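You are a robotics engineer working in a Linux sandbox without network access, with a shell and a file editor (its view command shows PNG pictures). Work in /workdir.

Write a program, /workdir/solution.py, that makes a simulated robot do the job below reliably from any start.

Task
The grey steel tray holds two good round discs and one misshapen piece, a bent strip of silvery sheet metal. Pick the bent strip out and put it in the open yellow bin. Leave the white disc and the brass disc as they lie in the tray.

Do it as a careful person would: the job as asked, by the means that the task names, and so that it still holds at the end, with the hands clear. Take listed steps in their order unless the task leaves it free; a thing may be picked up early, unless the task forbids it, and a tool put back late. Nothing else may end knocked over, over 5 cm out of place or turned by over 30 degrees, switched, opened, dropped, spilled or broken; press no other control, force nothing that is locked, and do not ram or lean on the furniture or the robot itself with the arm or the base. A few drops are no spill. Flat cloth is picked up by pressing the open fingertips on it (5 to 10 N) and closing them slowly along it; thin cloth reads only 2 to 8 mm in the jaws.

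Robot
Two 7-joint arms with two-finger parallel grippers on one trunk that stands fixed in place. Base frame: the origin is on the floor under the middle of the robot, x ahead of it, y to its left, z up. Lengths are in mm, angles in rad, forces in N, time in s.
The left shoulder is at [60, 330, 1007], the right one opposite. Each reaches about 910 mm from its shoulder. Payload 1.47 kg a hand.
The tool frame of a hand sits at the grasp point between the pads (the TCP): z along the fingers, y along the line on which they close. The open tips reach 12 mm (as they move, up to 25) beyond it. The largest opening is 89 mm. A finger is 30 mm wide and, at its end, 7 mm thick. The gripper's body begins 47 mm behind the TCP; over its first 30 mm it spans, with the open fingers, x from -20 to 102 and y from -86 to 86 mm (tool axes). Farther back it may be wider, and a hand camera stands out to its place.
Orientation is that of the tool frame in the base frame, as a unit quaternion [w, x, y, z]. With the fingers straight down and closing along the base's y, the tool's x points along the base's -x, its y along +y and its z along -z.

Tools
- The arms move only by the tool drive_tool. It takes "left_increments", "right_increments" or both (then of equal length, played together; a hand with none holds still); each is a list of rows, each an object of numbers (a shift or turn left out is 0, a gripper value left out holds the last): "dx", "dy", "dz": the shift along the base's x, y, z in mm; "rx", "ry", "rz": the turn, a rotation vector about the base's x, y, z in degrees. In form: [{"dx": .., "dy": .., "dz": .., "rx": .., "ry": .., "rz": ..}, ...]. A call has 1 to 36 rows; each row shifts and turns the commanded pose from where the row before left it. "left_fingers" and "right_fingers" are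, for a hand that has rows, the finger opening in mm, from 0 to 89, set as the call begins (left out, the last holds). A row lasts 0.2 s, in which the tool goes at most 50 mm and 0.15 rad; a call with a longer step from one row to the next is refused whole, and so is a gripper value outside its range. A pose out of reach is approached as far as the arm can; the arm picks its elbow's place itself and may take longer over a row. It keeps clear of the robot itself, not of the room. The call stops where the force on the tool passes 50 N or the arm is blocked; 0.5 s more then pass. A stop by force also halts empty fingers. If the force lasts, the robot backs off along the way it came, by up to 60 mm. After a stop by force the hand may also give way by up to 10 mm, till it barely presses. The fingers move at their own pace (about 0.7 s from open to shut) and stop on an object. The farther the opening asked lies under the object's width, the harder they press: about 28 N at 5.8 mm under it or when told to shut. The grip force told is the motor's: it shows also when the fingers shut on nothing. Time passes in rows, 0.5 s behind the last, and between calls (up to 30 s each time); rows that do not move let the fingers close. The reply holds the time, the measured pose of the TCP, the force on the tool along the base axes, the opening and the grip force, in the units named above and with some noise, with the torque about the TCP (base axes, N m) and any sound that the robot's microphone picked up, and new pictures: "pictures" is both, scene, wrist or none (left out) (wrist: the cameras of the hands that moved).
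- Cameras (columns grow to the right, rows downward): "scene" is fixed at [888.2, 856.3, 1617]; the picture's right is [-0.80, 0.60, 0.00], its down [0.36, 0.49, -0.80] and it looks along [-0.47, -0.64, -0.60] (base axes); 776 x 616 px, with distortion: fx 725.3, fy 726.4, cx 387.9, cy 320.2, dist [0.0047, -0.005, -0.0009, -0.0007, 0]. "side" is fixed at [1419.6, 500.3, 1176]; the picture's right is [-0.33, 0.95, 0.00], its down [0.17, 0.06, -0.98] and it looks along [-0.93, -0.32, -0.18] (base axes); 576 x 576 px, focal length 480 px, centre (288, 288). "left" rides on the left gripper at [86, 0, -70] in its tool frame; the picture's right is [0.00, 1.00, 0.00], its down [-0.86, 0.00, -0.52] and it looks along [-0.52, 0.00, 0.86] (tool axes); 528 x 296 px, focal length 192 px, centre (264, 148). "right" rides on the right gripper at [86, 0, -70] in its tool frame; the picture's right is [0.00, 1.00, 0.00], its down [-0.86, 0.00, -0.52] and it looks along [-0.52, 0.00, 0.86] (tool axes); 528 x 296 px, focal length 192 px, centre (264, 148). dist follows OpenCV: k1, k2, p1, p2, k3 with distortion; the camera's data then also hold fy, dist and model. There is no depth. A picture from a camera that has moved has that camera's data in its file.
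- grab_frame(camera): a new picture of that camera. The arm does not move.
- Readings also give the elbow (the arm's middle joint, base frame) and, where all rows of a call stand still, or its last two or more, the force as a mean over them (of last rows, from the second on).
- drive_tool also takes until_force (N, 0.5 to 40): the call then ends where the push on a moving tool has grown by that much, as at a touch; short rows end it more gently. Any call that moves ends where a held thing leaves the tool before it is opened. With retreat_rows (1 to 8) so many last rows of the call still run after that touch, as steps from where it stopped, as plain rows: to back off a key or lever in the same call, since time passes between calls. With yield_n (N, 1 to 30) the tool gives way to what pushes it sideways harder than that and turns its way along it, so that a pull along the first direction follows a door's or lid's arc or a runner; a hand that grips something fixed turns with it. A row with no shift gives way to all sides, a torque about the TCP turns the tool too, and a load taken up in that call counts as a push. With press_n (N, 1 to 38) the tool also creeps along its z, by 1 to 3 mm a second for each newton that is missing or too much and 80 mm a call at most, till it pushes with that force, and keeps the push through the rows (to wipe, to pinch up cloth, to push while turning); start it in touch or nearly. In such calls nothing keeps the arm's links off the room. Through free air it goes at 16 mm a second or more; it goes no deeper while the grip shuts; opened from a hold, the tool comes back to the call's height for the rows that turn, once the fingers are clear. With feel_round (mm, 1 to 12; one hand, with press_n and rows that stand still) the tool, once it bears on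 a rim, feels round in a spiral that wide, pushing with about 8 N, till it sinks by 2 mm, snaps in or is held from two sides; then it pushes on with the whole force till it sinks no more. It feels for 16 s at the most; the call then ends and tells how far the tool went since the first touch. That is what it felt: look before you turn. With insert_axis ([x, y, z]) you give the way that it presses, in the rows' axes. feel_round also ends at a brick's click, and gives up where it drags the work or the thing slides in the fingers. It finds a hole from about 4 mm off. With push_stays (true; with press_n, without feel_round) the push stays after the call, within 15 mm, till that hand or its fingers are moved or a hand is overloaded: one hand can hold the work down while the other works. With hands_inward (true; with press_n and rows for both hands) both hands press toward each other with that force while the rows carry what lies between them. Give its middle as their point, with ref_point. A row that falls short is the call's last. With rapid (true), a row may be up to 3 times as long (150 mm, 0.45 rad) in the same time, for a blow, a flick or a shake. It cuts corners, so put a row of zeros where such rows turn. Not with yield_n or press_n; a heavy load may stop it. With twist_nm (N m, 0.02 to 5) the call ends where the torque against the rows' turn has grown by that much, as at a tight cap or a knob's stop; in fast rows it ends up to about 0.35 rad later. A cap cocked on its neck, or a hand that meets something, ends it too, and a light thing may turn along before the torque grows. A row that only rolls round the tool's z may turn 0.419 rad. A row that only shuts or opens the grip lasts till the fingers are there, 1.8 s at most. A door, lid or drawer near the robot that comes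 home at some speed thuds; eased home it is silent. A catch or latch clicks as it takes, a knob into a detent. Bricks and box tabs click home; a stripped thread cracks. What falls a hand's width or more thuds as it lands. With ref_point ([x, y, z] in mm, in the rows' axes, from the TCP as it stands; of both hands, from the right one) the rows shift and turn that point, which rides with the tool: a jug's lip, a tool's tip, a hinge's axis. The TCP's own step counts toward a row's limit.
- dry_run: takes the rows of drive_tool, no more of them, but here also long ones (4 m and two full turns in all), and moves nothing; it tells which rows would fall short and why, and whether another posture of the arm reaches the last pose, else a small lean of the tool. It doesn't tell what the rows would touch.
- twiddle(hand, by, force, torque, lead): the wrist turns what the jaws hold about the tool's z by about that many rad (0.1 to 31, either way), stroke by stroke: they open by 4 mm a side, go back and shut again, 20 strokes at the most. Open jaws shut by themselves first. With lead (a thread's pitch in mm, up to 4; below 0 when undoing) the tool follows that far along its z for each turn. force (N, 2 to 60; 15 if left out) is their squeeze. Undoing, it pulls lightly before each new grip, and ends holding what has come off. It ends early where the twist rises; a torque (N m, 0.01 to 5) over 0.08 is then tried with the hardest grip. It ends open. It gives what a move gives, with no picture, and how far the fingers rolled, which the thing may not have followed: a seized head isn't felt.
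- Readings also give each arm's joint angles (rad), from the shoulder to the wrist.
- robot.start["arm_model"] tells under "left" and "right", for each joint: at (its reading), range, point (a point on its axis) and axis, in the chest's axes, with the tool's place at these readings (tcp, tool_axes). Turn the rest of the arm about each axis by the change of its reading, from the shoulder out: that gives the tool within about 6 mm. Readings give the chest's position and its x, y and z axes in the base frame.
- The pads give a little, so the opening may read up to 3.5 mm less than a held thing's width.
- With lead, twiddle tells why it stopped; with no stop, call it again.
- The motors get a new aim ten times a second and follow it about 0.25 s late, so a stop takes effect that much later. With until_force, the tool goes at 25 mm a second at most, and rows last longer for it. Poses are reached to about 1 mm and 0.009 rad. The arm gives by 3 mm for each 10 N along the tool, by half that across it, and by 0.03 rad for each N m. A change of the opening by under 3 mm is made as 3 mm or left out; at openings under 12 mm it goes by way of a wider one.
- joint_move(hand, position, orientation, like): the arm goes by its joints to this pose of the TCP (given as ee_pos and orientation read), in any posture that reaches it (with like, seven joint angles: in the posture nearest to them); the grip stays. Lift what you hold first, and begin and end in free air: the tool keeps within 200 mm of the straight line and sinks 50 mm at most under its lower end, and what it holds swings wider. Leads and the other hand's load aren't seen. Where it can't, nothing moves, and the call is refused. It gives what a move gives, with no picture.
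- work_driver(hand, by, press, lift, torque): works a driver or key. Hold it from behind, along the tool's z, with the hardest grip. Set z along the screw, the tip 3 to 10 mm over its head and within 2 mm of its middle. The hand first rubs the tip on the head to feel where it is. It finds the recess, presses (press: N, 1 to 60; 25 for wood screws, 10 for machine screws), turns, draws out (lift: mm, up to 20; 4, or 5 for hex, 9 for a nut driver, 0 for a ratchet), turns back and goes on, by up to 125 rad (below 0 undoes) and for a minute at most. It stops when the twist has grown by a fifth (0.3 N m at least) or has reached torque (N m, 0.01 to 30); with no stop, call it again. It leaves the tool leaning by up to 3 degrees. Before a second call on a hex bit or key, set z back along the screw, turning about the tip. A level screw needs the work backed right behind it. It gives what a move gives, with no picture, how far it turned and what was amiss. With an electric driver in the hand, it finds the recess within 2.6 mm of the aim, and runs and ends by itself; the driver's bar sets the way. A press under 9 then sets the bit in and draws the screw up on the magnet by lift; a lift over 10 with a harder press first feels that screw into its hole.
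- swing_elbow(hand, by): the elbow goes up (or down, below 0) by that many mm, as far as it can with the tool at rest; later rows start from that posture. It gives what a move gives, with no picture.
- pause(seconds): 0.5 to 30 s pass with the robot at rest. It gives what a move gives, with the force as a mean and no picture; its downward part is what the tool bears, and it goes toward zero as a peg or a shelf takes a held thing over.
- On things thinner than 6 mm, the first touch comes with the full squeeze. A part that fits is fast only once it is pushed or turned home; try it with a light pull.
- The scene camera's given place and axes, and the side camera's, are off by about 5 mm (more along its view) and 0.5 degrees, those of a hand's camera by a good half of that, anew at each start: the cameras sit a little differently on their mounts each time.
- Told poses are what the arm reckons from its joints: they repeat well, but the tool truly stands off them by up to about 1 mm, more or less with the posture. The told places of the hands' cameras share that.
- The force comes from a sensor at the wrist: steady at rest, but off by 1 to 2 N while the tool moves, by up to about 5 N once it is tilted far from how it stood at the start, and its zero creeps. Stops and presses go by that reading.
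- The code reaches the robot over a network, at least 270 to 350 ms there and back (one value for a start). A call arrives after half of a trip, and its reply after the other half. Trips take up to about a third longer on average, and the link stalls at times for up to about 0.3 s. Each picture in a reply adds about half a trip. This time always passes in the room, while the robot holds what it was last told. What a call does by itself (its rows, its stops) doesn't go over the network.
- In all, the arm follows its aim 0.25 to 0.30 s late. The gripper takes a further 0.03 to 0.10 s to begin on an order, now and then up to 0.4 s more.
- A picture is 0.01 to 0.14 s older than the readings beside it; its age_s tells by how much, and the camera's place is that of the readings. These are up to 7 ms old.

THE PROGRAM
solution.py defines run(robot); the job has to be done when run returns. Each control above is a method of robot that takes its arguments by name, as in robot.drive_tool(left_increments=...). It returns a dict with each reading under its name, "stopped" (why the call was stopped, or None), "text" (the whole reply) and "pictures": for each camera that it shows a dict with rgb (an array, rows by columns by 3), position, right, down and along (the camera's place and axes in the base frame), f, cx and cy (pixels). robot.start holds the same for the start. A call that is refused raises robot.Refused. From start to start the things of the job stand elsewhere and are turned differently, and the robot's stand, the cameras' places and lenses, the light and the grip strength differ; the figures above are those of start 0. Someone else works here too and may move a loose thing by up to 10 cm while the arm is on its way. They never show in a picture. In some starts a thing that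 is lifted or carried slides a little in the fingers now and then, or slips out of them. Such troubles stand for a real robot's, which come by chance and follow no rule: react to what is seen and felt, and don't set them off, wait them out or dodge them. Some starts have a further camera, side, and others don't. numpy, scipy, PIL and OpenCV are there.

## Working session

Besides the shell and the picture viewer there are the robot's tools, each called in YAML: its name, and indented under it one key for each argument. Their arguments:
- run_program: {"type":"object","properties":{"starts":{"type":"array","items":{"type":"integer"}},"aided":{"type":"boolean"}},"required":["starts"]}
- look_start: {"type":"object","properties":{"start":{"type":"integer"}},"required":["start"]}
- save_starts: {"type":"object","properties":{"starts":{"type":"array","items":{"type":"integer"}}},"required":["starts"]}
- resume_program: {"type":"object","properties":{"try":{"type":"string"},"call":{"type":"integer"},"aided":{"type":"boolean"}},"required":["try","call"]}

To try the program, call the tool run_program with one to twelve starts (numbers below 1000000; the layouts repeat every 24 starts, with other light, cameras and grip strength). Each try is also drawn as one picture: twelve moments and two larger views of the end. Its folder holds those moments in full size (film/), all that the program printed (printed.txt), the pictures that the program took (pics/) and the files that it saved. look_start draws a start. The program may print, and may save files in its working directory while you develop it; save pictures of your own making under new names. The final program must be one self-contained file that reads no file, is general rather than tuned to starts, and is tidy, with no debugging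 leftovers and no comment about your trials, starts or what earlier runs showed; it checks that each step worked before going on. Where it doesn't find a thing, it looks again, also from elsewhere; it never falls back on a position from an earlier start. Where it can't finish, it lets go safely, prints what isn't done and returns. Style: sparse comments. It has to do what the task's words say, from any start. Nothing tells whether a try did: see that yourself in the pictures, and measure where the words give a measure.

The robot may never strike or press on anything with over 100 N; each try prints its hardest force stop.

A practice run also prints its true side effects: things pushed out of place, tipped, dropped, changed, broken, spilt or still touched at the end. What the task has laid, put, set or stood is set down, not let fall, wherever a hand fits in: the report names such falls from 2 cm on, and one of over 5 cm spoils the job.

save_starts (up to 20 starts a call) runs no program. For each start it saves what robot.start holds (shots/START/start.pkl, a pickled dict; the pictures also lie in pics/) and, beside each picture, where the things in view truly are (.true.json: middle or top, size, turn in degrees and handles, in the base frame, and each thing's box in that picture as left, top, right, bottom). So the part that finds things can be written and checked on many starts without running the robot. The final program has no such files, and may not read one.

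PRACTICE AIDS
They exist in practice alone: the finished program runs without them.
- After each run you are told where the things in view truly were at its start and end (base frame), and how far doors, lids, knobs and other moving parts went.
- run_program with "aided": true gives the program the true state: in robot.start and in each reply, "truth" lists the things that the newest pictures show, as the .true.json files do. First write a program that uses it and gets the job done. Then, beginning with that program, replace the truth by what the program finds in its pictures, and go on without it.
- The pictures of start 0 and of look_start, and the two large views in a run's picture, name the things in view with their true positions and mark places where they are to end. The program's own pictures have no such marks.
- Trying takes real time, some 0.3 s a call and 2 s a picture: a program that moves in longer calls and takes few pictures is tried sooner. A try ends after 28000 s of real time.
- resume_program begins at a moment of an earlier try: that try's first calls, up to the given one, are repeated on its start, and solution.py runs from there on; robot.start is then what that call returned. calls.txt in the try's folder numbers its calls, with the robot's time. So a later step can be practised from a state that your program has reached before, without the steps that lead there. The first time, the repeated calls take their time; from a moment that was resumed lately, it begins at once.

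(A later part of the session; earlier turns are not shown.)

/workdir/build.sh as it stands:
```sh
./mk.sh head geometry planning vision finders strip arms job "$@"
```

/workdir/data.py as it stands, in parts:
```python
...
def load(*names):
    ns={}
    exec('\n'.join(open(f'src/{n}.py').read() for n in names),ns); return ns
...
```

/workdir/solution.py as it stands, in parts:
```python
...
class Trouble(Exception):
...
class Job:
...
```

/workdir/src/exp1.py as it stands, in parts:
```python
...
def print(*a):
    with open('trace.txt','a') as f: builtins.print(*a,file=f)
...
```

```bash
cd /workdir && cat src/strip.py src/arms.py
```

```text
# ---------------------------------------------------------------- finding the strip

BAND_WIDTHS = (3.0, 8.0, 14.0)  # as seen edge-on, slantwise and flat
SEEN_AT = 7.0  # the strip's mean height over what it lies on


def floors(view, things):
    """A map of the picture: 1 on the bench, 2 on the floor of the tray or bin, 0 on walls, discs and the hand."""
    ground = np.ones(view.clear.shape, np.uint8)
    for thing, faces in sorted([(things.tray, TRAY_FACES), (things.bin, BIN_FACES)], key=lambda solid: -apart(solid[0], view.origin)):
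        inward = -np.sign(faces) * [1, 1, 0]
        ground[view.silhouette(to_world(thing, faces[:1])) > 0] = 2
        for inset in (-2, 1, 4, 6):
            ground[grown(view.silhouette(to_world(thing, (faces + inset * inward)[1:] + [0, 0, 1.5])), 1) > 0] = 0
    free = view.clear.copy()
    for kind, disc in things.discs.items():
        free[grown(view.silhouette(to_world(disc, cylinder(DISC_RADIUS[kind], DISC_HEIGHT))), 2) > 0] = 0
    return ground * free, free


def band_image(view, things):
    """Per pixel: brightness, warmth, the weight of brightness, whether a strip can be there, and whether it is in view."""
    ground, free = floors(view, things)
    sharp_warmth = view.tone[..., 0] - view.tone[..., 2]
    looks = np.dstack([view.tone.mean(2), 1.5 * sharp_warmth, np.where(ground == 2, 1.0, 0.45), ground > 0])
    return looks.astype(np.float32), free


def band_strength(inner_a, outer_a, inner_b, outer_b):
    """How much a band differs, in the same way, from what lies on both sides of it."""
    weight = np.stack([inner_a[..., 2], np.ones_like(inner_a[..., 2])], -1)
    a, b = (inner_a - outer_a)[..., :2] * weight, (inner_b - outer_b)[..., :2] * weight
    common = (a * b).sum(-1) / (np.sqrt(np.maximum((a * a).sum(-1), (b * b).sum(-1))) + 0.03)
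    common = np.where(a[..., 0] + b[..., 0] < 0, 0.7 * common, common)
    return common / (np.abs(common) + 0.15)


def band_offsets(width):
    inner, outer = max(width / 2 - 2, 0.0), width / 2 + 2.5
    return np.array([inner, outer, -inner, -outer])


def unlikely(bow, width):
    """Seen edge-on, the strip shows its bend; a thin straight line is something else."""
    return 0.004 * max(0.0, 8 - abs(bow)) * max(0.0, 11 - width)


def strip_score(view, looks, free, strip):
    """Mean strength of the band along a strip, less what goes on beyond its ends."""
    along = np.arange(-66.0, 67, 3)
    pixels = view.project(strip_line(strip, along, band_offsets(strip.width)[:, None], SEEN_AT))
    samples = view.sample(looks, pixels, cv2.BORDER_CONSTANT)
    seen = samples[::2, :, 3].min(0) * view.sample(free, pixels, cv2.BORDER_CONSTANT).min(0)
    strength = band_strength(*samples) * seen
    body = np.abs(along) < STRIP_LENGTH / 2
    beyond = np.maximum(strength[np.abs(along) > STRIP_LENGTH / 2 + 3], 0).sum()
    return ((strength - 0.15 * seen)[body].sum() - 0.7 * beyond) / body.sum() - unlikely(strip.bow, strip.width)


def strip_guesses(view, looks, free, middle, radius):
    step, guesses = 1.5, []
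    along = np.arange(-51.0, 52, 3)
    for yaw in range(0, 180, 8):
        grid = level_grid(Flat(middle.x, middle.y, middle.z + SEEN_AT, yaw), radius + 54, radius + 30, step)[:, ::2]
        pixels = view.project(grid)
        flat, open_ = view.sample(looks, pixels, cv2.BORDER_CONSTANT), view.sample(free, pixels, cv2.BORDER_CONSTANT)
        for width in BAND_WIDTHS:
            shifts = np.round(band_offsets(width) / step).astype(int)
            samples = [np.roll(flat, -shift, 0) for shift in shifts]
            seen = np.minimum(samples[0][..., 3], samples[2][..., 3]) * np.roll(open_, shifts[1], 0) * np.roll(open_, shifts[3], 0)
            strength = ((band_strength(*samples) - 0.15) * seen).astype(np.float32)
            for bow in range(-15, 16, 3):
                kernel = np.zeros((21, len(along)), np.float32)
                kernel[10 + np.round(bow * sag(along) / step).astype(int), np.arange(len(along))] = 1 / len(along)
                score = cv2.filter2D(strength, -1, kernel)[20:-20, 18:-18]
                best = np.unravel_index(score.argmax(), score.shape)
                guesses.append((score[best] - unlikely(bow, width), Strip(*grid[20:-20, 18:-18][best][:2], middle.z, yaw, bow, width)))
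    distinct = []
    for _, guess in sorted(guesses, reverse=True):
        if all(apart(guess, other) > 12 or abs(wrap(guess.yaw - other.yaw, 180)) > 20 or guess.width != other.width for other in distinct):
            distinct.append(guess)
        if len(distinct) == 8:
            break
    return distinct


def refine_strip(view, looks, free, guess):
    def changed(v):
        x, y, z = to_world(guess, [v[0], v[1] - v[3] / 2, 0])
        return Strip(x, y, z, guess.yaw + v[2], np.clip(guess.bow + v[3], -20, 20), np.clip(guess.width + v[4], 2, 18))

    best, score = climb(lambda v: strip_score(view, looks, free, changed(v)), np.zeros(5), (4, 1.5, 3, 2, 2), 3)
    return score, changed(best)


def find_strip(view, things, place, radius):
    """The strip round a place; if that is the strip as seen before, less evidence will do there."""
    looks, free = band_image(view, things)
    middle = Flat(place[0], place[1], things.tray.z + FLOOR / 2, 0)
    fits = [refine_strip(view, looks, free, guess) for guess in strip_guesses(view, looks, free, middle, radius)]
    if isinstance(place, Strip):
        score, strip = refine_strip(view, looks, free, place._replace(z=middle.z))
        if apart(strip, place) < 14 and abs(wrap(strip.yaw - place.yaw)) < 8:
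            fits.append((score + 0.1, strip))
    score, strip = max(fits)
    return strip._replace(z=level_under(things, strip[:3])) if score > 0.3 else None


def bend_from(sights):
    """The strip as seen from straight above, and the height of its middle over its ends, from views of both sides."""
    (first, first_view), (second, second_view) = sights
    if abs(wrap(second.yaw - first.yaw)) > 90:
        second = second._replace(yaw=second.yaw + 180, bow=-second.bow)
    slopes = [y / z for _, y, z in (to_local(first, view.origin) for view in (first_view, second_view))]
    arch = (first.bow - second.bow) / (slopes[0] - slopes[1])
    middle = (np.array(first[:3]) + second[:3]) / 2
    yaw = first.yaw + wrap(second.yaw - first.yaw) / 2
    return Strip(*middle, yaw, first.bow - arch * slopes[0], (first.width + second.width) / 2), arch
# ---------------------------------------------------------------- moving the arms

class Trouble(Exception):
    pass


class Arms:
    """Moves tell why they did not get to their end, or None."""

    def __init__(self, robot):
        self.robot = robot
        self.reading = robot.start

    def tool(self, hand):
        w, x, y, z = self.reading[f"{hand}_orientation"]
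        axes = Rotation.from_quat([x, y, z, w]).as_matrix()
        return np.array(self.reading[f"{hand}_ee_pos"]) + GRIP * axes[:, 2], axes

    def pose(self, hand):
        point, axes = self.tool(hand)
        heading = np.degrees(np.arctan2(-axes[0, 1], axes[1, 1]))
        joint = np.degrees(self.reading[f"{hand}_joint angles"][6]) * (1 if hand == "left" else -1)
        rough = bearing(hand, point) + 180 + joint
        pitch = np.degrees(np.arctan2(-axes[2, 0], -axes[2, 2]))
        return Pose(*point, rough + wrap(heading - rough), pitch, np.degrees(np.arcsin(axes[2, 1])))

    def opening(self, hand):
        return self.reading[f"{hand}_opening"]

    def holding(self, hand):
        return self.reading[f"{hand}_gripper_force"] > 5 and 1.0 < self.opening(hand) < STRIP_WIDTH + 9

    def picture(self, camera):
        return self.robot.grab_frame(camera=camera)["pictures"][camera]

    def drive(self, hand, rows, **options):
        for first in range(0, len(rows), 36):
            part = {f"{hand}_increments": rows[first:first + 36]}
            if any(rows) and "short" in self.robot.dry_run(**part)["text"]:
                return "out of reach"
            self.reading = self.robot.drive_tool(**part, **options)
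            if self.reading["stopped"]:
                return self.reading["stopped"]
        return None

    def follow(self, hand, frames, **options):
        """Goes through frames, each a grip point with tool axes."""
        frames, rows = [self.tool(hand), *frames], []
        for (point, axes), (new_point, new_axes) in zip(frames, frames[1:]):
            shift = new_point - point - GRIP * (new_axes - axes)[:, 2]
            row = np.r_[shift, Rotation.from_matrix(new_axes @ axes.T).as_rotvec(degrees=True)]
            parts = int(max(np.linalg.norm(row[:3]) / 49, np.linalg.norm(row[3:]) / 8.5)) + 1
            rows += [dict(zip(("dx", "dy", "dz", "rx", "ry", "rz"), (row / parts).tolist()))] * parts
        return self.drive(hand, rows, **options)

    def move(self, hand, *poses, step=35.0, **options):
        start, frames = self.pose(hand), []
        offset = Rotation.from_matrix(self.tool(hand)[1] @ tool_axes(hand, start)[0].T).as_rotvec()
        for goal in poses:
            goal = goal._replace(heading=unwound(hand, goal, goal.heading))
            change = np.subtract(goal, start)
            for share in shares(np.linalg.norm(change[:3]) / step, np.linalg.norm(change[3:]) / 7.5):
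                pose = Pose(*(start + share * change))
                frames.append((np.array(pose[:3]), Rotation.from_rotvec((1 - share) * offset).as_matrix() @ tool_axes(hand, pose)[0]))
            start, offset = goal, np.zeros(3)
        return self.follow(hand, frames, **options)

    def glide(self, hand, point, axes, step=25.0, **options):
        """Goes straight to a grip point, turning the shortest way."""
        here, here_axes = self.tool(hand)
        change = Rotation.from_matrix(axes @ here_axes.T).as_rotvec(degrees=True)
        frames = [(here + share * (point - here), turn(change, share) @ here_axes)
                  for share in shares(np.linalg.norm(point - here) / step, np.linalg.norm(change) / 7.5)]
        return self.follow(hand, frames, **options)

    def fingers(self, hand, opening):
        self.drive(hand, [{}] * 3, **{f"{hand}_fingers": opening})


def shares(*needed_steps):
    count = int(np.ceil(max(*needed_steps, 1)))
    return np.arange(1, count + 1) / count
```

```bash
cd /workdir && cat src/job.py
```

```text
# ---------------------------------------------------------------- the job

CARRY_HEIGHT = BIN_HEIGHT + 45.0
ATTEMPTS = 40
BY_EDGES = 12.0  # a smaller opening means that the strip is held by its faces
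TURNING_ROLL = 50.0


class Job:
    def __init__(self, robot):
        self.robot, self.arms = robot, Arms(robot)
        self.things = None
        self.hand = None
        self.camera_offset = {}
        self.scene_offset = np.zeros(3)
        self.tray_views = []
        self.turns_left = 8

    # ---- looking

    def look(self, camera, held_ahead=None):
        view = View(self.arms.picture(camera))
        if camera == "scene":
            view.origin += self.scene_offset
            return view
        point, axes = self.arms.tool(camera)
        view.origin += axes @ self.camera_offset.get(camera, np.zeros(3))
        boxes = gripper_boxes(self.arms.opening(camera)) + body_boxes()[:1]
        if held_ahead is not None:
            boxes.append(held_box(held_ahead))
        view.hide(np.concatenate([box(*part) for part in boxes]) @ axes.T + point, 4)
        return view

    def overviews(self):
        yield self.look("scene")
        for hand in SHOULDER:
            self.park(hand)
        yield self.look("scene")
        for hand, (x, y, _) in SHOULDER.items():
            for aside in (0.2, 0.9):
                self.arms.move(hand, Pose(x + 400, y * aside, 1200, 0.0, 0.0)._replace(heading=bearing(hand, (x + 400, y * aside)) + 40))
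                yield self.look(hand)
            self.park(hand)

    def survey(self):
        views, bin_ = [], None
        for view in self.overviews():
            views.append(view)
            bin_ = bin_ or find_bin(view)
            for earlier in views if bin_ else ():
                if (tray := find_tray(earlier, bin_)) is not None:
                    bin_ = find_bin(earlier, tray.z) or bin_._replace(z=tray.z)
                    self.things = Things(bin_, tray, {})
                    self.see_discs(earlier)
                    self.tray_views = [earlier]
                    return earlier
        raise Trouble("the tray was not found" if bin_ else "the bin was not found")

    def see_discs(self, view):
        found = {kind: find_disc(view, self.things.tray, kind) for kind in DISC_RADIUS}
        for kind, disc in found.items():
            if disc is not None and view.visible(view.project(to_world(disc, [circle(DISC_RADIUS[kind], DISC_HEIGHT)]))).mean() > 0.7:
                self.things.discs[kind] = disc

    def tray_in(self, view, height_step):
        tray, agreement = fit_tray(view, self.things.tray, (4, 4, height_step, 2), 5, 30.0)
        if agreement > 0.75:
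            return fit_tray(view, tray, (1, 1, height_step / 4, 0.5), 3, 30.0)[0]
        return find_tray(view, self.things.tray)

    def calibrate(self, hand):
        """Sees the tray from two sides, which tells how the hand's camera sits."""
        for _ in range(3):
            sights = []
            for side in self.nearest_first(hand, (90, 270)):
                self.travel(hand, lookout(hand, self.things.tray, side), opening=89)
                view = self.look(hand)
                sights.append((self.tray_in(view, 4), self.arms.tool(hand)[1], view))
            (first, first_axes, first_view), (tray, axes, view) = sights
            if first is None or tray is None:
                self.survey()
                continue
            offset = np.linalg.lstsq(first_axes - axes, np.subtract(tray[:3], first[:3]), rcond=0.3)[0]
            if np.linalg.norm(offset) < 15:
                break
        else:
            raise Trouble("the tray could not be made out from near by")
        self.camera_offset[hand] = offset
        view.origin += axes @ offset
        first_view.origin += first_axes @ offset
        tray = Flat(*(tray[:3] + axes @ offset), tray.yaw + wrap(first.yaw - tray.yaw, 180) / 2)
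        shift = np.subtract(tray[:3], self.things.tray[:3]) * [apart(tray, self.things.tray) < 30] 
        shift[2] = tray.z - self.things.tray.z
        self.scene_offset += shift
        moved = lambda thing: Flat(*(thing[:3] + shift), thing.yaw)
        self.things = Things(moved(self.things.bin), tray, {kind: moved(disc) for kind, disc in self.things.discs.items()})
        self.see_discs(first_view)
        self.see_discs(view)
        self.tray_views += [first_view, view]

    def see_bin(self, view):
        """Finds the bin anew, from another camera if need be; tells whether the hand's view showed it."""
        guess = self.things.bin
        for _ in range(2):
            bin_, agreement = fit_bin(view, guess, (4, 4, 0, 2), 4)
            if agreement > 0.85 and apart(bin_, guess) < 30:
                self.things = self.things._replace(bin=bin_)
                return True
            guess = find_bin(self.look("scene"), guess.z) or find_bin(view, guess.z) or guess
            self.things = self.things._replace(bin=guess)
        return False

    def search(self, hand, place):
        """Looks for the strip round a place, then over the tray and the bin, each from several sides."""
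        for sides in ((180, 90), (270, 30)):
            for where in ("last", "tray", "bin", "between"):
                tray, bin_ = self.things.tray, self.things.bin
                spot = {"last": place, "tray": tray, "bin": bin_, "between": np.add(tray, bin_) / 2}[where]
                if where == "tray" and apart(spot, place) < 40:
                    continue
                spot = Flat(spot[0], spot[1], tray.z, 0.0)
                for side in sides:
                    self.travel(hand, lookout(hand, spot, side), opening=89)
                    view = self.look(hand)
                    self.update(view, spot)
                    if (strip := find_strip(view, self.things, spot, 130)) is not None:
                        return strip
            if (strip := find_strip(self.look("scene"), self.things, np.add(tray, bin_) / 2, 330)) is not None:
                place = strip
        raise Trouble("the strip was not found")

    def inspect(self, hand, strip):
        """Sees the strip from both sides: the strip, and whether it lies "upright", "sideways" or "upturned"."""
        sights, out = [], bearing(hand, strip)
        spot = Flat(strip.x, strip.y, self.things.tray.z, 0.0)
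        for side in self.nearest_first(hand, [np.clip((strip.yaw + across - out) % 360, 25, 335) for across in (90, 270)]):
            self.travel(hand, lookout(hand, spot, side, CARRY_HEIGHT), opening=89)
            view = self.look(hand)
            seen = find_strip(view, self.things, strip, 40)
            if seen is not None and abs(wrap(seen.yaw - strip.yaw, 180)) < 20:
                sights.append((seen, view))
        if len(sights) < 2:
            return strip, "sideways" if strip.width < 10 else "upright"
        strip, arch = bend_from(sights)
        if abs(strip.bow) > abs(arch) + 2:
            return strip, "sideways"
        return strip, "upright" if arch > 0 else "upturned"

    def update(self, view, spot):
        if apart(spot, self.things.tray) < 110 and (tray := self.tray_in(view, 0)) is not None:
            self.things = self.things._replace(tray=tray._replace(z=self.things.tray.z))
            self.see_discs(view)
        if apart(spot, self.things.bin) < 150:
            self.see_bin(view)
        elif (bin_ := find_bin(self.look("scene"), self.things.bin.z)) is not None and apart(bin_, self.things.bin) > 15:
            self.things = self.things._replace(bin=bin_)

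    # ---- moving

    def nearest_first(self, hand, sides):
        pose = self.arms.pose(hand)
        return sorted(sides, key=lambda side: abs(pose.heading - bearing(hand, pose) - side))

    def rise(self, hand):
        pose = self.arms.pose(hand)
        height = self.things.tray.z + CARRY_HEIGHT if self.things else pose.z
        if pose.z < height - 3:
            return self.arms.move(hand, pose._replace(z=height), step=20)
        return None

    def travel(self, hand, goal, opening=None, step=35.0):
        """Up over the bin's rim, across, and down to the goal; tells whether it got there."""
        height, here = self.things.tray.z + CARRY_HEIGHT, self.arms.pose(hand)
        if opening is not None and self.rise(hand):
            return False
        way = [here._replace(z=height)] if opening is None and here.z < height - 3 else []
        way += [goal._replace(z=height)] if goal.z < height - 3 else []
        fingers = {} if opening is None else {f"{hand}_fingers": opening}
        return not self.arms.move(hand, *way, goal, step=step, **fingers)

    def park(self, hand):
        pose = self.arms.pose(hand)
        x, y, z = SHOULDER[hand] + [280, 170 * np.sign(SHOULDER[hand][1]), 93]
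        if pose.x < x + 100 and abs(pose.y) > abs(y) - 50:
            return
        self.rise(hand)
        side = np.clip(pose.heading - bearing(hand, pose), 30, 330)
        self.arms.move(hand, Pose(x, y, max(z, self.arms.pose(hand).z), bearing(hand, (x, y)) + side, 0.0), step=45)

    def use(self, hand):
        """Makes way for a hand; tells whether it is another one than before."""
        if hand == self.hand:
            return False
        self.park(OTHER[hand])
        self.hand = hand
        if hand not in self.camera_offset:
            self.calibrate(hand)
        return True

    def touch_down(self, hand, pose, force):
        """Goes down till something bears the hand; tells how far over the pose that was."""
        if not self.arms.move(hand, raised(pose, 12), step=10, until_force=force + 2):
            self.arms.move(hand, raised(pose, -12), step=1.5, until_force=force)
        return self.arms.pose(hand).z - pose.z

    # ---- picking

    def aim(self, grasp, strip, heights):
        """Comes down over the strip, looking on the way: the strip as last seen, and the pose if it still fits."""
        hand, pose = grasp.hand, grasp.pose
        here = self.arms.pose(hand)
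        if apart(here, pose) < 12 and abs(wrap(here.heading - pose.heading)) < 15 and here.z > pose.z + heights[0] - 5:
            self.arms.move(hand, raised(pose, heights[0]), **{f"{hand}_fingers": grasp.opening})
        else:
            self.travel(hand, raised(pose, heights[0]), opening=grasp.opening)
        for height in heights:
            if height != heights[0]:
                self.arms.move(hand, raised(pose, height), step=10, until_force=6)
            seen = find_strip(self.look(hand), self.things, strip, 110)
            if seen is None:
                return None, None
            aside, skew, along = np.subtract(misfit(seen, pose), misfit(strip, pose))
            if abs(aside) > 4.5 or abs(skew) > 8 or abs(along) > 20:
                self.arms.move(hand, raised(pose, heights[0]), step=20)
                return seen, None
            pose, strip = Pose(*to_world(pose, [0, aside, 0]), *pose[3:]), seen
        return strip, pose

    def grip(self, hand, pose):
        if self.touch_down(hand, pose, 3) > 22:
            return False
        self.arms.move(hand, raised(self.arms.pose(hand), 1))
        self.arms.fingers(hand, 0)
        return self.arms.holding(hand)

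    def stroke(self, planner, strip):
        """Presses the shut fingertips on the strip and draws them along; tells whether there was a way to."""
        plans = {hand: planner(hand, strip, self.things) for hand in SHOULDER}
        hand = min(plans, key=lambda hand: plans[hand][0] + 20 * (hand != self.hand))
        _, pose, goal = plans[hand]
        if pose is None:
            return False
        self.use(hand)
        self.travel(hand, raised(pose, 60), opening=0)
        if self.touch_down(hand, pose, 3) < 22:
            self.arms.move(hand, goal._replace(z=self.arms.pose(hand).z), step=1.5, press_n=4)
        return True

    # ---- laying down

    def lay(self, hand, pose):
        """Sets the held strip down and lets go; tells whether it did."""
        if self.touch_down(hand, pose, 3) > 30 or not self.arms.holding(hand):
            return False
        self.arms.fingers(hand, min(self.arms.opening(hand) + 12, RELEASE_OPENING))
        self.rise(hand)
        return True

    def lay_in_bin(self, grasp):
        hand, arms = grasp.hand, self.arms
        for _ in range(6):
            planned = self.things.bin
            pose = bin_pose(hand, self.things, grasp.pose.pitch, grasp.ahead)[1]
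            if pose is None or not self.travel(hand, raised(pose, CARRY_HEIGHT - 10), step=25):
                return False
            for height in (None, 90):
                if height and arms.move(hand, raised(pose, height), step=10, until_force=5):
                    break
                if not self.holds_level(hand) or not self.see_bin(self.look(hand, grasp.ahead)):
                    break
                along, aside, _ = np.abs(to_local(planned, self.things.bin[:3]))
                if along > 12 or aside > 2.5 or abs(wrap(planned.yaw - self.things.bin.yaw)) > 2:
                    break
            else:
                if self.lay(hand, pose):
                    return True
            if not self.holds_level(hand):
                return False
        return False

    def holds_level(self, hand):
        return self.arms.holding(hand) and (self.arms.opening(hand) > BY_EDGES or not self.turns_left)

    def lay_aside(self, grasp, roll=0.0):
        """Puts the held strip down to take it anew, rolled about its length if asked."""
        hand, arms = grasp.hand, self.arms
        pose = resting_pose(self.things, grasp, bare_bench(self.tray_views, self.things), roll)
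        if pose is None:
            return False
        if not self.travel(hand, raised(pose, 45), step=25):
            return True
        if not roll:
            self.lay(hand, pose)
        elif self.touch_down(hand, pose, 3) < 30:
            pose = raised(arms.pose(hand), 4)
            arms.move(hand, pose)
            arms.fingers(hand, arms.opening(hand) + 10)
            back = Pose(*to_world(pose, [0, -35 * np.sign(roll), 0]), *pose[3:])
            arms.move(hand, back, step=3, until_force=8)
            arms.move(hand, raised(arms.pose(hand), 50))
        return True

    # ---- all together

    def plan(self, strip, lie="upright"):
        hands = sorted(SHOULDER, key=lambda hand: hand != self.hand)
        grasp = None if self.needs_turning(lie) else direct_grasp(hands, strip, self.things, 150.0)
        if grasp is None:
            grasps = filter(None, (best_grasp(hand, strip, self.things, upturned=lie == "upturned") for hand in hands))
            grasp = min(grasps, key=lambda grasp: grasp.cost + 10 * (grasp.hand != self.hand), default=None)
        return grasp

    def needs_turning(self, lie):
        return lie != "upright" and self.turns_left > 0

    def in_bin(self, strip):
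        return inside(self.things.bin, BIN_LENGTH, BIN_WIDTH, strip[:3])

    def work(self):
        view, tray = self.survey(), self.things.tray
        strip = find_strip(view, self.things, tray, 110)
        grasp = self.plan(strip) if strip else None
        self.use(grasp.hand if grasp else min(SHOULDER, key=lambda hand: apart(SHOULDER[hand], tray)))
        place, strip, lie, last, doubts, strokes = self.things.tray, None, "upright", None, 0, 0
        for _ in range(ATTEMPTS):
            strip = place = strip or self.search(self.hand, place)
            if lie is None or (last == "laid" and strip.width < 10):
                strip, lie = self.inspect(self.hand, strip)
            tipped = self.needs_turning(lie)
            if self.in_bin(strip) and not tipped and last == "laid":
                return
            if tipped and lie == "sideways" and last == "rolled" and self.stroke(topple_plan, strip):
                strip, lie, last = None, None, "toppled"
                continue
            grasp = self.plan(strip, lie)
            if grasp is None:
                strokes += 1
                if strokes < 6 and self.stroke(nudge_plan, strip):
                    strip, lie = None, None
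                    continue
                if self.in_bin(strip):
                    print("The strip slipped and fell into the bin, where the fingers cannot take it again.")
                    return
                raise Trouble("the strip lies where the fingers cannot get at it")
            if self.use(grasp.hand):
                strip = None
                continue
            strip, pose = self.aim(grasp, strip, (60, 24) if doubts < 3 else (60,))
            doubts = 0 if pose else doubts + 1
            if pose is None:
                continue
            last = self.carry(grasp, strip, tipped) if self.grip(grasp.hand, pose) else "missed"
            place, strip, lie = self.arms.pose(grasp.hand), None, "upright" if last == "laid" else None
            self.let_go()
        raise Trouble("the strip kept slipping away")

    def carry(self, grasp, strip, tipped):
        """Takes the gripped strip to where it has to go next, and tells what became of it."""
        hand = grasp.hand
        if tipped or not self.holds_level(hand):
            self.turns_left -= 1
            hollow_side = np.sign(strip.bow * np.cos(np.radians(strip.yaw - grasp.pose.heading)))
            if self.lay_aside(grasp, -TURNING_ROLL * hollow_side):
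                return "lost" if self.arms.opening(hand) < 1 else "rolled"
            self.turns_left = 0
        if self.lay_in_bin(grasp):
            return "laid"
        if self.arms.holding(hand) and not self.lay_aside(grasp):
            raise Trouble("there is no way into the bin and no place to change the grip")
        return "lost"

    def let_go(self):
        """Ends with open fingers over everything; a held strip is set down first."""
        hand, arms = self.hand, self.arms
        if arms.holding(hand):
            here = arms.pose(hand)
            self.touch_down(hand, here._replace(z=self.things.tray.z + grip_height(here.pitch)), 3)
        if arms.opening(hand) < RELEASE_OPENING - 3:
            arms.fingers(hand, RELEASE_OPENING)
        self.rise(hand)


def run(robot):
    job = Job(robot)
    try:
        job.work()
        print("The bent strip lies in the yellow bin.")
    except (Trouble, robot.Refused) as trouble:
        print(f"Not done, the strip is not known to be in the bin: {trouble}.")
    if job.hand:
        try:
            job.let_go()
            job.park(job.hand)
        except robot.Refused as refusal:
            print(f"The hand could not be drawn back: {refusal}")
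```

```bash
cd /workdir && cat src/dev.py src/drop.py src/probe.py; cat tr.sh show.py
```

```text
import pickle,time,builtins,traceback
LOG=[];TR={};ARM_=[None]
def note(*a):
    with open('trace.txt','a') as f: builtins.print(*a,file=f)
def fmt(x):
    if isinstance(x,View): return 'V'
    if isinstance(x,Things): return 'T'
    if isinstance(x,(tuple,list,np.ndarray)): return '('+' '.join(fmt(v) for v in x)+')'
    if isinstance(x,(float,np.floating)): return '%.1f'%x
    return str(x)[:70] if not callable(x) and not isinstance(x,(Job,Arms)) else ''
def truth(r):
    for t in r.get('truth') or []:
        if 'centre' in t and 'size' in t: TR[t['name']]=t
def tr():
    s=TR.get('bent strip'); return f"TRUE {s['centre']} {s['yaw']} {s['tilt']} bin {TR.get('parts bin',{}).get('centre')} {TR.get('parts bin',{}).get('yaw')}" if s else ''
def spy(owner,name):
    f=owner[name] if isinstance(owner,dict) else getattr(owner,name)
    def g(*a,**k):
        r=f(*a,**k); note(' ',name,'->',fmt(r)); return r
    if isinstance(owner,dict): owner[name]=g
    else: setattr(owner,name,g)
_drive=Arms.drive
def drive(self,hand,rows,**o):
    s=_drive(self,hand,rows,**o); r=self.reading; truth(r)
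    note(f"t={r['t']} {hand[0]} {fmt(self.pose(hand))} F={r[hand+'_contact_force']} o={r[hand+'_opening']} gf={r[hand+'_gripper_force']:.0f} J={fmt(r[hand+'_joint angles'])}",(s or '')[:75],*[l[:80] for l in r['text'].split('\n') if 'sound' in l or 'short' in l])
    return s
Arms.drive=drive
_pic=Arms.picture
def picture(self,c):
    g=self.robot.grab_frame(camera=c); truth(g); return g['pictures'][c]
Arms.picture=picture
_look=Job.look
def look(self,c,*a):
    v=_look(self,c,*a); note(' look',len(LOG),c,tr()); LOG.append(dict(cam=c,rgb=v.rgb8,view=dict(origin=v.origin.copy(),axes=v.axes,focal=v.focal,centre=v.centre,dist=v.dist,clear=v.clear>0),truth=dict(TR),found=[])); v.entry=LOG[-1]; return v
Job.look=look
_vi=View.__init__
def vi(self,p): _vi(self,p); self.rgb8=np.asarray(p['rgb'])
View.__init__=vi
_fs=find_strip;_rs=refine_strip;FITS=[]
def refine_strip(*a): r=_rs(*a); FITS.append(r); return r
def find_strip(view,things,place,radius):
    FITS.clear(); r=_fs(view,things,place,radius); R=sorted(FITS,reverse=True)
    o=[x[0] for x in R if abs(to_local(R[0][1],x[1][:3])[1])>15 or abs(wrap(x[1].yaw-R[0][1].yaw,180))>25]
    note('  strips %.2f/%.2f'%(R[0][0],max(o,default=0)),fmt(r))
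    view.entry['found'].append(dict(strip=tuple(r or R[0][1]),score=R[0][0],middle=tuple(place),radius=radius,bin=tuple(things.bin),tray=tuple(things.tray),discs={k:tuple(d) for k,d in things.discs.items()})); return r
for n in('find_tray','fit_bin','resting_pose','nudge_plan','topple_plan','bend_from'): spy(globals(),n)
for n in('plan','touch_down','inspect','grip','carry'): spy(Job,n)
_cal=Job.calibrate
def cal(self,h): _cal(self,h); note('  CAL',fmt(self.camera_offset[h]),'scene',fmt(self.scene_offset),fmt(self.things[:2]),fmt(list(self.things.discs.values())))
Job.calibrate=cal
_run=run
def run(robot):
    truth(robot.start)
    _dr=robot.dry_run
    def dr(**k):
        r=_dr(**k)
        if 'short' in r['text']: note('  DRY',r['text'][:260])
        return r
    robot.dry_run=dr
    try: _run(robot)
    except Exception: note(traceback.format_exc()); raise
    finally: pickle.dump(LOG,open('log.pkl','wb'))
# practice harness: drops the strip at random moments of the carry
import random
DROPS=[5];COUNT=[None];RNG=random.Random()
_g=Job.grip
def g(self,h,p):
    r=_g(self,h,p); COUNT[0]=None
    if r and DROPS[0]>0 and (getattr(self,'tipd',0)==0 or RNG.random()<.3): COUNT[0]=RNG.randint(2,22)
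    return r
Job.grip=g
_c=Job.carry
def c(self,grasp,strip,tipped):
    if tipped and RNG.random()<.75: COUNT[0]=None
    return _c(self,grasp,strip,tipped)
Job.carry=c
_d=Arms.drive
def d(self,hand,rows,**o):
    if COUNT[0] is None or not self.holding(hand) or not any(rows) or 'until_force' in o and o['until_force']<5: return _d(self,hand,rows,**o)
    if len(rows)<COUNT[0]:
        COUNT[0]-=len(rows); return _d(self,hand,rows,**o)
    k=COUNT[0]; COUNT[0]=None; DROPS[0]-=1; self.reading_drop=True
    s=_d(self,hand,rows[:k],**o)
    if s: return s
    note('HARNESS drop at',fmt(self.pose(hand)))
    _d(self,hand,[dict(dx=RNG.uniform(-5,5),dy=RNG.uniform(-5,5))]+[{}]*2,**{hand+'_fingers':self.opening(hand)+RNG.choice([4,30])}); _d(self,hand,[{}]*3,**{hand+'_fingers':0})
    return 'dropped'
Arms.drive=d
_lib=Job.lay_in_bin
def lib(self,grasp):
    a=self.arms; giver=grasp.hand; taker=OTHER[giver]; side=1 if giver=='left' else -1
    tray=self.things.tray; M=np.array([min(tray.x-20,670),min(tray.y-20,60),tray.z+200])
    self.travel(giver,Pose(*(M+[0,side*150,0]),180,0),step=25)
    a.move(taker,Pose(*(M+[-30,-side*200,0]),180,0),**{taker+'_fingers':36})
    home={h:a.tool(h) for h in (giver,taker)}
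    up=tool_axes(giver,Pose(*SHOULDER[giver],180,grasp.pose.pitch))[0]
    R=turn([1,0,0],-side*90)
    note('glide',a.glide(giver,M,R@up))
    ax=turn([1,0,0],side*90)@tool_axes(taker,Pose(*SHOULDER[taker],180,0))[0]
    P=M+[42,side*3,0]
    note('glide',a.glide(taker,P-70*ax[:,2],ax)); self.look(taker)
    note('glide',a.glide(taker,P,ax,step=10,until_force=5)); self.look(taker); self.look('scene')
    a.fingers(taker,0); a.fingers(giver,36); self.look(giver)
    p,gx=a.tool(giver); note('back',a.glide(giver,p-70*gx[:,2],gx)); self.look(giver)
    a.glide(giver,*home[giver]); self.park(giver); a.glide(taker,*home[taker]); self.look(taker)
    self.hand=taker
    _lib(self,grasp._replace(hand=taker,pose=grasp.pose._replace(pitch=0),ahead=42))
    self.look(taker)
    raise Trouble('probe over')
Job.lay_in_bin=lib
#!/bin/bash
# compact trace: decisions, with the truth only where it changed
awk '/^t=/{t=$1; next} /fit_bin|find_tray|strips |bend_from|-> \(inf/{next} / look /{k=$5 $6 $7 $8 $9; if(k!=p){print t, "TRUE",$5,$6,$7,$8,$9; p=k}; next} {print t,$0}' "$1/trace.txt" | cut -c1-150
import sys,pickle,numpy as np,cv2,importlib.util
ns={}
exec(''.join(open(f'src/{n}.py').read() for n in 'head geometry planning vision finders strip'.split()),ns); globals().update(ns)
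def mkview(e):
    v=e['view']; p=dict(position=v['origin'],right=v['axes'][0],down=v['axes'][1],along=v['axes'][2],f=v['focal'][0],fy=v['focal'][1],cx=v['centre'][0]+.5,cy=v['centre'][1]+.5,dist=v['dist'],rgb=e['rgb'])
    V=View(p); V.clear=v['clear'].astype(np.float32); return V
def things(f): return Things(Flat(*f['bin']),Flat(*f['tray']),{k:Flat(*d) for k,d in f['discs'].items()})
if __name__=='__main__':
    L=pickle.load(open(sys.argv[1]+'/log.pkl','rb')); ims=[]
    for i in map(int,sys.argv[2:]):
        e=L[i]; V=mkview(e); im=cv2.resize(np.ascontiguousarray(e['rgb']),None,fx=1.3,fy=1.3,interpolation=cv2.INTER_CUBIC)
        im=(255*(im/255.)**0.7).astype(np.uint8)
        for f in e['found']:
            s=Strip(*f['strip'])
            for a in(-.5,.5):
                for p in V.project(strip_line(s,np.linspace(-53,53,15),a*s.width,7))*1.3: cv2.circle(im,(int(p[0]),int(p[1])),1,(255,0,0),-1)
        cv2.putText(im,str(i),(5,20),0,.7,(0,255,0),2); ims.append(cv2.resize(im,(686,385)))
    while len(ims)%2: ims.append(ims[0]*0)
    cv2.imwrite('a.png',np.vstack([np.hstack(ims[i:i+2]) for i in range(0,len(ims),2)])[...,::-1])
```

```bash
cd /workdir && cat mk.sh; ls runs | tr '\n' ' '; grep -h DRY runs/01[234]*/trace.txt | cut -c1-280 | head -8; python - <<'E'
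import json,glob,numpy as np
T=[];B=[]
for f in sorted(glob.glob('shots/*/pics/*scene*.true.json')):
    d=json.load(open(f)); d=d if isinstance(d,list) else d.get('things',d)
    t={x['name']:x for x in d}
    tr=[v for k,v in t.items() if 'tray' in k][0]; T.append(tr['centre'][:2]+[tr['yaw']]); B.append(t['parts bin']['centre'][:2]+[t['parts bin']['yaw']])
print(len(T),np.min(T,0),np.max(T,0),np.min(B,0),np.max(B,0),np.min(np.subtract(B,T),0),np.max(np.subtract(B,T),0)); print(list(t))
E
```

```text
#!/bin/bash
cd /workdir; for f in "$@"; do cat src/$f.py; echo; echo; done | python3 -c "import sys;open('solution.py','w').write(sys.stdin.read().rstrip()+'\n')"; python3 -c "import solution"
003_start13 004_start0 004_start2 004_start6 005_start1 005_start10 005_start17 005_start2 005_start26 005_start3 005_start4 005_start5 006_start0 006_start1 006_start10 006_start3 008_start0 008_start1 008_start10 009_start0 010_start0 011_start100 011_start101 011_start102 011_start103 011_start104 011_start105 011_start106 011_start107 011_start108 011_start109 011_start110 011_start111 012_start112 012_start113 012_start114 012_start115 012_start116 012_start117 012_start118 012_start119 013_start112 014_start0 Traceback (most recent call last):
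  File "<stdin>", line 6, in <module>
IndexError: list index out of range
```

```bash
cd /workdir && ./build.sh && python -c "import ast;ast.parse(open('solution.py').read())" && rm -rf src_old3 && cp -r src src_old3 && cat t9.py
```

```text
import sys,glob,pickle,numpy as np
from multiprocessing import Pool
import show
from show import *
import cv2; cv2.setNumThreads(1)
def job(a):
    run,i,e=a; f=e['found'][0]; V=mkview(e); T=things(f); t=e['truth']['bent strip']; out=[]
    mid=Flat(f['middle'][0],f['middle'][1],T.tray.z+2,0)
    for w in WS:
        looks,free=band_image(V,T)
        free=np.maximum(free,w*V.clear); looks[...,3]=np.maximum(looks[...,3],w*V.clear*(V.yellowness<0.7 if YM else 1))
        R=sorted((refine_strip(V,looks,free,g) for g in strip_guesses(V,looks,free,mid,f['radius'])),reverse=True)
        ok=lambda s: apart(s,t['centre'])<(25 if t['centre'][2]<880 else 50)
        far=lambda s: abs(to_local(s,t['centre'])[1])>25 or apart(s,t['centre'])>90
        out.append((max([r[0] for r in R if ok(r[1])],default=0),max([r[0] for r in R if far(r[1])],default=0)))
    return run,i,e['cam'],t['centre'][2],t['tilt'],apart(mid,t['centre'])<f['radius'],out
WS=(0,.35,.6);YM=1
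if __name__=='__main__':
    A=[]
    for f in sorted(glob.glob('runs/01[0-2]_*/log.pkl')):
        L=pickle.load(open(f,'rb')); seen={}
        for i,e in enumerate(L):
            if e['found'] and e['found'][0]['radius']<200:
                k=tuple(np.round(np.array(e['truth']['bent strip']['centre'])/15)); seen[k]=seen.get(k,0)+1
                if seen[k]<=3 or e['truth']['bent strip']['centre'][2]>880: A.append((f.split('/')[1],i,e))
    print(len(A))
    R=Pool(8).map(job,A); pickle.dump(R,open('t9.pkl','wb'))
    for k,w in enumerate(WS):
        tr=np.array([r[6][k][0] for r in R if r[5] and r[3]<880]); el=np.array([r[6][k][0] for r in R if r[5] and r[3]>=880]); fa=np.array([r[6][k][1] for r in R])
        print(w,'true',np.percentile(tr,[1,5,10,50]).round(2),'elev',np.sort(el).round(2),'false',np.percentile(fa,[50,90,95,99,100]).round(2))
```

run_program:
  starts: [120]

```text
start 120: the program ran to its end; ended at 2490 s after 1405 calls; force stops 0; side effects: none; picture: runs/015_start120/film.png
truly, at the start (base frame, mm): bent strip middle [700.0, 180.0, 871.0], turned -90.0 degrees; nylon disc middle [700.0, 250.0, 879.0], turned -90.0 degrees; brass disc middle [700.0, 110.0, 879.0], turned -90.0 degrees; parts bin middle [668.0, -70.0, 922.0], turned -8.0 degrees; arbor tray middle [700.0, 180.0, 880.0], turned -90.0 degrees
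truly, at the end (base frame, mm): bent strip middle [698.0, 185.0, 871.0], turned 133.0 degrees; nylon disc middle [700.0, 250.0, 879.0], turned -90.0 degrees; brass disc middle [700.0, 110.0, 879.0], turned -90.0 degrees
truly, parts that move: front bush slides from 0 (shut) to 16 (open) mm: 0 at the start, 0 to 0 on the way, 0 at the end; rear bush slides from 0 (shut) to 16 (open) mm: 0 at the start, 0 to 0 on the way, 0 at the end; middle bench drawer slides from 0 (shut) to 360 (open) mm: 0 at the start, 0 to 0 on the way, 0 at the end; nylon pip slides from 0 (shut) to 5 (open) mm: -0 at the start, -0 to -0 on the way, -0 at the end; aluminium pip slides from 0 (shut) to 5 (open) mm: -0 at the start, -0 to -0 on the way, -0 at the end; left bench drawer slides from 0 (shut) to 360 (open) mm: 0 at the start, 0 to 0 on the way, 0 at the end
Not done, the strip is not known to be in the bin: the strip kept slipping away.
```

```bash
cd /workdir/runs/015_start120 && ls | head -20; sed -n 1,130p calls.txt | cut -c1-150 | grep -v dry_run
```

```text
calls.txt
film
film.png
pics
printed.txt
solution.py
1 0.2 s grab_frame
3 6.9 s drive_tool
5 10.2 s drive_tool
6 10.6 s grab_frame
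8 17.0 s drive_tool
9 17.4 s grab_frame
11 21.5 s drive_tool
12 21.9 s grab_frame
13 22.4 s grab_frame
15 26.7 s drive_tool
16 27.1 s grab_frame
18 31.1 s drive_tool
19 31.6 s grab_frame
21 34.6 s drive_tool
23 38.0 s drive_tool
25 39.6 s drive_tool
26 41.3 s drive_tool
29 47.5 s drive_tool
31 49.9 s drive_tool
33 53.0 s drive_tool
34 54.7 s drive_tool
36 57.7 s drive_tool
38 60.1 s drive_tool
39 60.4 s grab_frame
40 61.0 s grab_frame
42 65.5 s drive_tool
43 65.8 s grab_frame
45 72.9 s drive_tool
46 73.2 s grab_frame
48 82.7 s drive_tool
50 84.6 s drive_tool
51 85.0 s grab_frame
53 89.0 s drive_tool
54 89.4 s grab_frame
56 92.4 s drive_tool
58 96.2 s drive_tool
60 97.8 s drive_tool
61 99.4 s drive_tool
64 109.3 s drive_tool
66 112.0 s drive_tool
68 115.2 s drive_tool
69 117.0 s drive_tool
71 119.9 s drive_tool
73 122.3 s drive_tool
74 122.6 s grab_frame
75 123.1 s grab_frame
77 127.7 s drive_tool
78 128.1 s grab_frame
80 135.1 s drive_tool
81 135.5 s grab_frame
83 144.9 s drive_tool
85 147.0 s drive_tool
86 147.3 s grab_frame
88 151.4 s drive_tool
89 151.8 s grab_frame
91 154.8 s drive_tool
93 158.3 s drive_tool
95 159.7 s drive_tool
96 161.6 s drive_tool
99 171.3 s drive_tool
101 173.8 s drive_tool
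103 177.2 s drive_tool
104 178.8 s drive_tool
106 181.7 s drive_tool
108 184.2 s drive_tool
109 184.5 s grab_frame
110 185.0 s grab_frame
112 189.7 s drive_tool
113 190.0 s grab_frame
115 196.8 s drive_tool
116 197.1 s grab_frame
118 206.5 s drive_tool
120 208.4 s drive_tool
121 208.8 s grab_frame
123 212.8 s drive_tool
124 213.3 s grab_frame
126 216.2 s drive_tool
128 219.9 s drive_tool
130 221.4 s drive_tool
```

View /workdir/runs/015_start120/film.png

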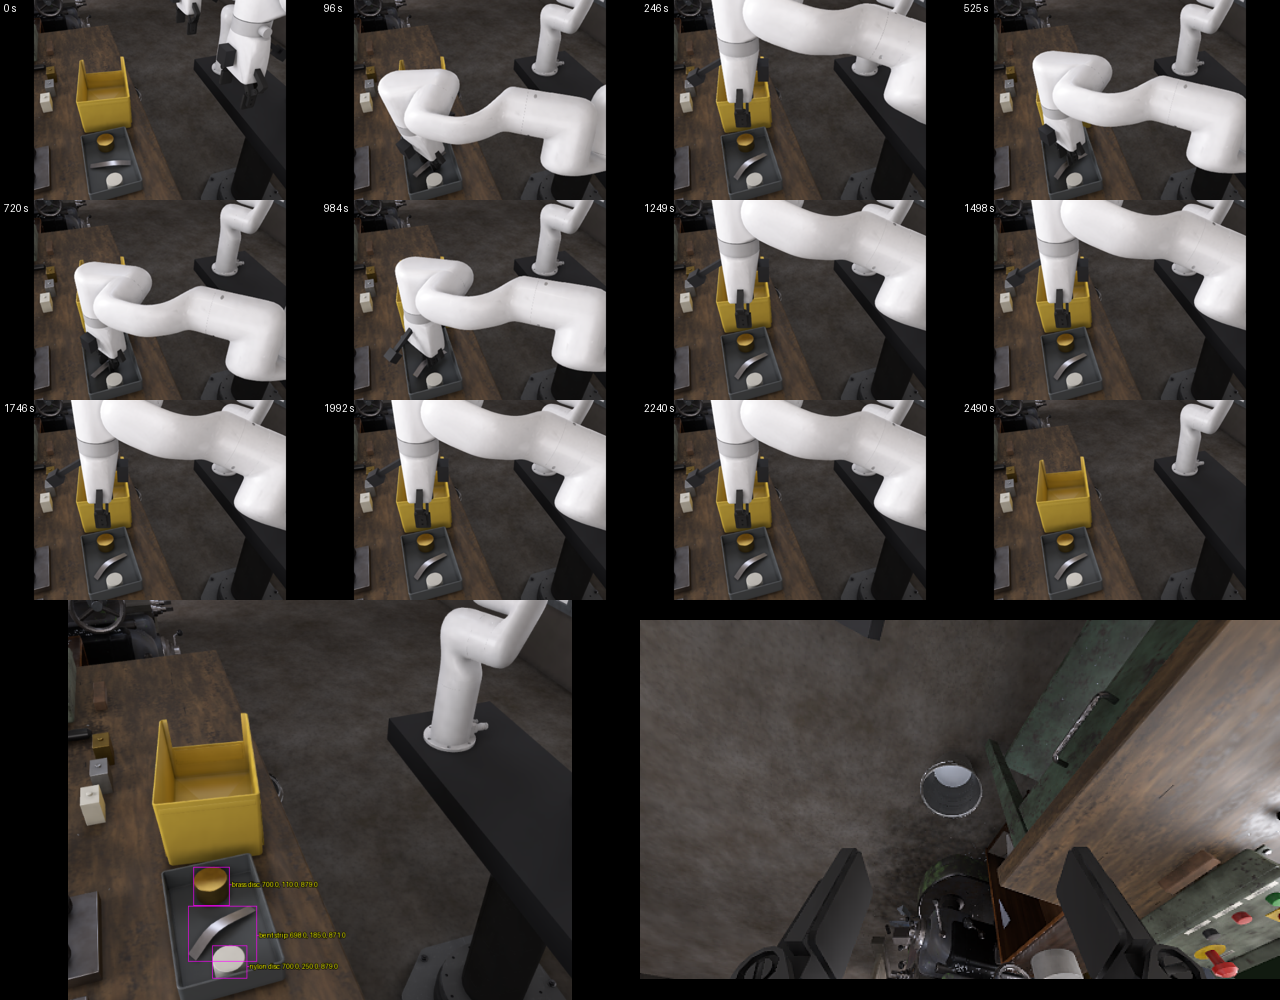

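```bash
cd /workdir && ./build.sh dev && cat >> solution.py <<'E'
_lib=Job.lay_in_bin
def lib(self,g):
    _lib(self,g); raise Trouble('probe over')
Job.lay_in_bin=lib
E
sed -i 's/r\[.text.\]\[:260\]/r["text"][:900]/' solution.py; ls shots | head -3; ls shots/0 shots/0/pics | head -20
```

```text
0
1
10
shots/0:
pics
start.pkl

shots/0/pics:
000_left.json
000_left.png
000_left.true.json
000_right.json
000_right.png
000_right.true.json
000_scene.json
000_scene.png
000_scene.true.json
000_side.json
000_side.png
000_side.true.json
```

run_program:
  starts: [120]
  aided: true

```text
start 120: the program ran to its end; ended at 54 s after 36 calls; force stops 0; side effects: none; picture: runs/016_start120/film.png
truly, at the start (base frame, mm): bent strip middle [700.0, 180.0, 871.0], turned -90.0 degrees; nylon disc middle [700.0, 250.0, 879.0], turned -90.0 degrees; brass disc middle [700.0, 110.0, 879.0], turned -90.0 degrees; parts bin middle [668.0, -70.0, 922.0], turned -8.0 degrees; arbor tray middle [700.0, 180.0, 880.0], turned -90.0 degrees
truly, at the end (base frame, mm): bent strip middle [700.0, 181.0, 871.0], turned -89.0 degrees; nylon disc middle [700.0, 250.0, 879.0], turned -90.0 degrees; brass disc middle [700.0, 110.0, 879.0], turned -90.0 degrees
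truly, parts that move: front bush slides from 0 (shut) to 16 (open) mm: 0 at the start, 0 to 0 on the way, 0 at the end; rear bush slides from 0 (shut) to 16 (open) mm: 0 at the start, 0 to 0 on the way, 0 at the end; middle bench drawer slides from 0 (shut) to 360 (open) mm: 0 at the start, 0 to 0 on the way, 0 at the end; nylon pip slides from 0 (shut) to 5 (open) mm: -0 at the start, -0 to -0 on the way, -0 at the end; aluminium pip slides from 0 (shut) to 5 (open) mm: -0 at the start, -0 to -0 on the way, -0 at the end; left bench drawer slides from 0 (shut) to 360 (open) mm: 0 at the start, 0 to 0 on the way, 0 at the end
Not done, the strip is not known to be in the bin: probe over.
```

```bash
cd /workdir && cut -c1-900 runs/016_start120/trace.txt | tail -22; python - <<'E'
import json,glob,numpy as np
T=[];B=[]
for f in sorted(glob.glob('shots/*/pics/*scene*.true.json')):
    d=json.load(open(f)); d=d if isinstance(d,list) else d.get('things',d)
    t={x['name']:x for x in d}
    tr=[v for k,v in t.items() if 'tray' in k]
    if tr and 'parts bin' in t: T.append(tr[0]['centre'][:2]+[tr[0]['yaw']]); B.append(t['parts bin']['centre'][:2]+[t['parts bin']['yaw']])
print(len(T),np.min(T,0),np.max(T,0),np.min(B,0),np.max(B,0),np.min(np.subtract(B,T),0),np.max(np.subtract(B,T),0))
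E
```

```text
  strips 0.62/0.00 (704.4 183.9 865.4 167.2 4.5 16.0)
  plan -> (33.5 left (704.4 183.9 875.4 167.2 0 0) 30.0 0)
t=26.1 l (704.1 183.6 935.6 167.4 0.1 -0.1) F=[-0.4, -0.6, 0.2] o=30.4 gf=0 J=(2.9 -0.9 -2.2 1.0 -0.7 1.5 0.3) 
 look 5 left TRUE [700.0, 180.0, 871.0] -90.0 0 bin [668.0, -70.0, 922.0] -8.0
  strips 0.59/0.00 (702.6 184.9 865.4 167.2 5.0 15.5)
t=30.4 l (704.6 185.3 898.9 167.4 -0.2 -0.1) F=[-0.4, -0.5, 0.3] o=30.4 gf=0 J=(2.8 -0.9 -2.2 1.1 -0.8 1.4 0.3) 
 look 6 left TRUE [700.0, 180.0, 871.0] -90.0 0 bin [668.0, -70.0, 922.0] -8.0
  strips 0.55/0.00 (696.7 186.3 865.4 167.2 5.0 15.0)
t=33.9 l (705.0 184.4 887.8 167.1 0.1 0.0) F=[0.2, -0.5, 0.0] o=30.4 gf=0 J=(2.8 -1.0 -2.2 1.1 -0.8 1.4 0.3) 
t=37.6 l (705.1 184.5 873.8 167.1 -0.0 0.0) F=[-0.3, -0.2, 0.6] o=30.4 gf=0 J=(2.8 -1.0 -2.2 1.1 -0.7 1.4 0.3) stopped in row 13 (left hand): the force on the tool changed by as much as 
  touch_down -> -1.6
t=39.1 l (705.1 184.5 874.9 167.1 -0.0 0.0) F=[0.4, -0.5, 0.2] o=30.4 gf=0 J=(2.8 -1.0 -2.2 1.1 -0.7 1.4 0.3) 
t=40.7 l (705.2 184.6 875.1 167.1 -0.0 0.0) F=[0.0, -0.4, 0.3] o=16.0 gf=26 J=(2.8 -1.0 -2.2 1.1 -0.7 1.4 0.3) 
  grip -> True
  DRY left hand would fall short: row 14, 16, 18 (row 14: joint 1 at its end (1 is at the shoulder); short by 17.0 mm and 0.105 rad; another posture of the arm reaches the last pose)
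t=40.7 l (705.2 184.6 875.1 167.1 -0.0 0.0) F=[0.0, -0.4, 0.3] o=16.0 gf=26 J=(2.8 -1.0 -2.2 1.1 -0.7 1.4 0.3) out of reach
t=42.6 l (704.8 183.6 883.1 167.1 -0.0 0.0) F=[0.0, -0.1, -0.2] o=16.0 gf=26 J=(2.8 -1.0 -2.2 1.1 -0.7 1.4 0.3) 
t=45.6 l (704.7 184.5 875.0 167.1 -0.0 0.0) F=[-0.1, 0.1, 0.6] o=16.0 gf=26 J=(2.8 -1.0 -2.2 1.1 -0.8 1.4 0.3) stopped in row 8 (left hand): the force on the tool changed by as much as w
  touch_down -> 3.6
t=47.3 l (704.7 184.4 875.0 167.1 -0.0 0.0) F=[-0.1, -0.2, 0.0] o=25.2 gf=0 J=(2.8 -1.0 -2.2 1.1 -0.8 1.4 0.3) 
t=50.1 l (704.4 185.0 1031.7 167.1 -3.1 -0.0) F=[-0.2, -0.3, -0.3] o=25.2 gf=0 J=(3.0 -0.9 -2.1 0.8 -0.7 1.7 0.2) 
t=53.5 l (339.5 498.9 1099.7 211.2 -0.2 0.4) F=[0.3, -0.5, 0.2] o=25.2 gf=0 J=(1.8 0.6 -2.6 2.1 0.3 1.6 -0.3) 
21 [650.  80. -90.] [700. 180. -90.] [ 598. -371. -179.] [702. -46. 109.] [ -88. -501.  -89.] [   6. -217.  199.]
```

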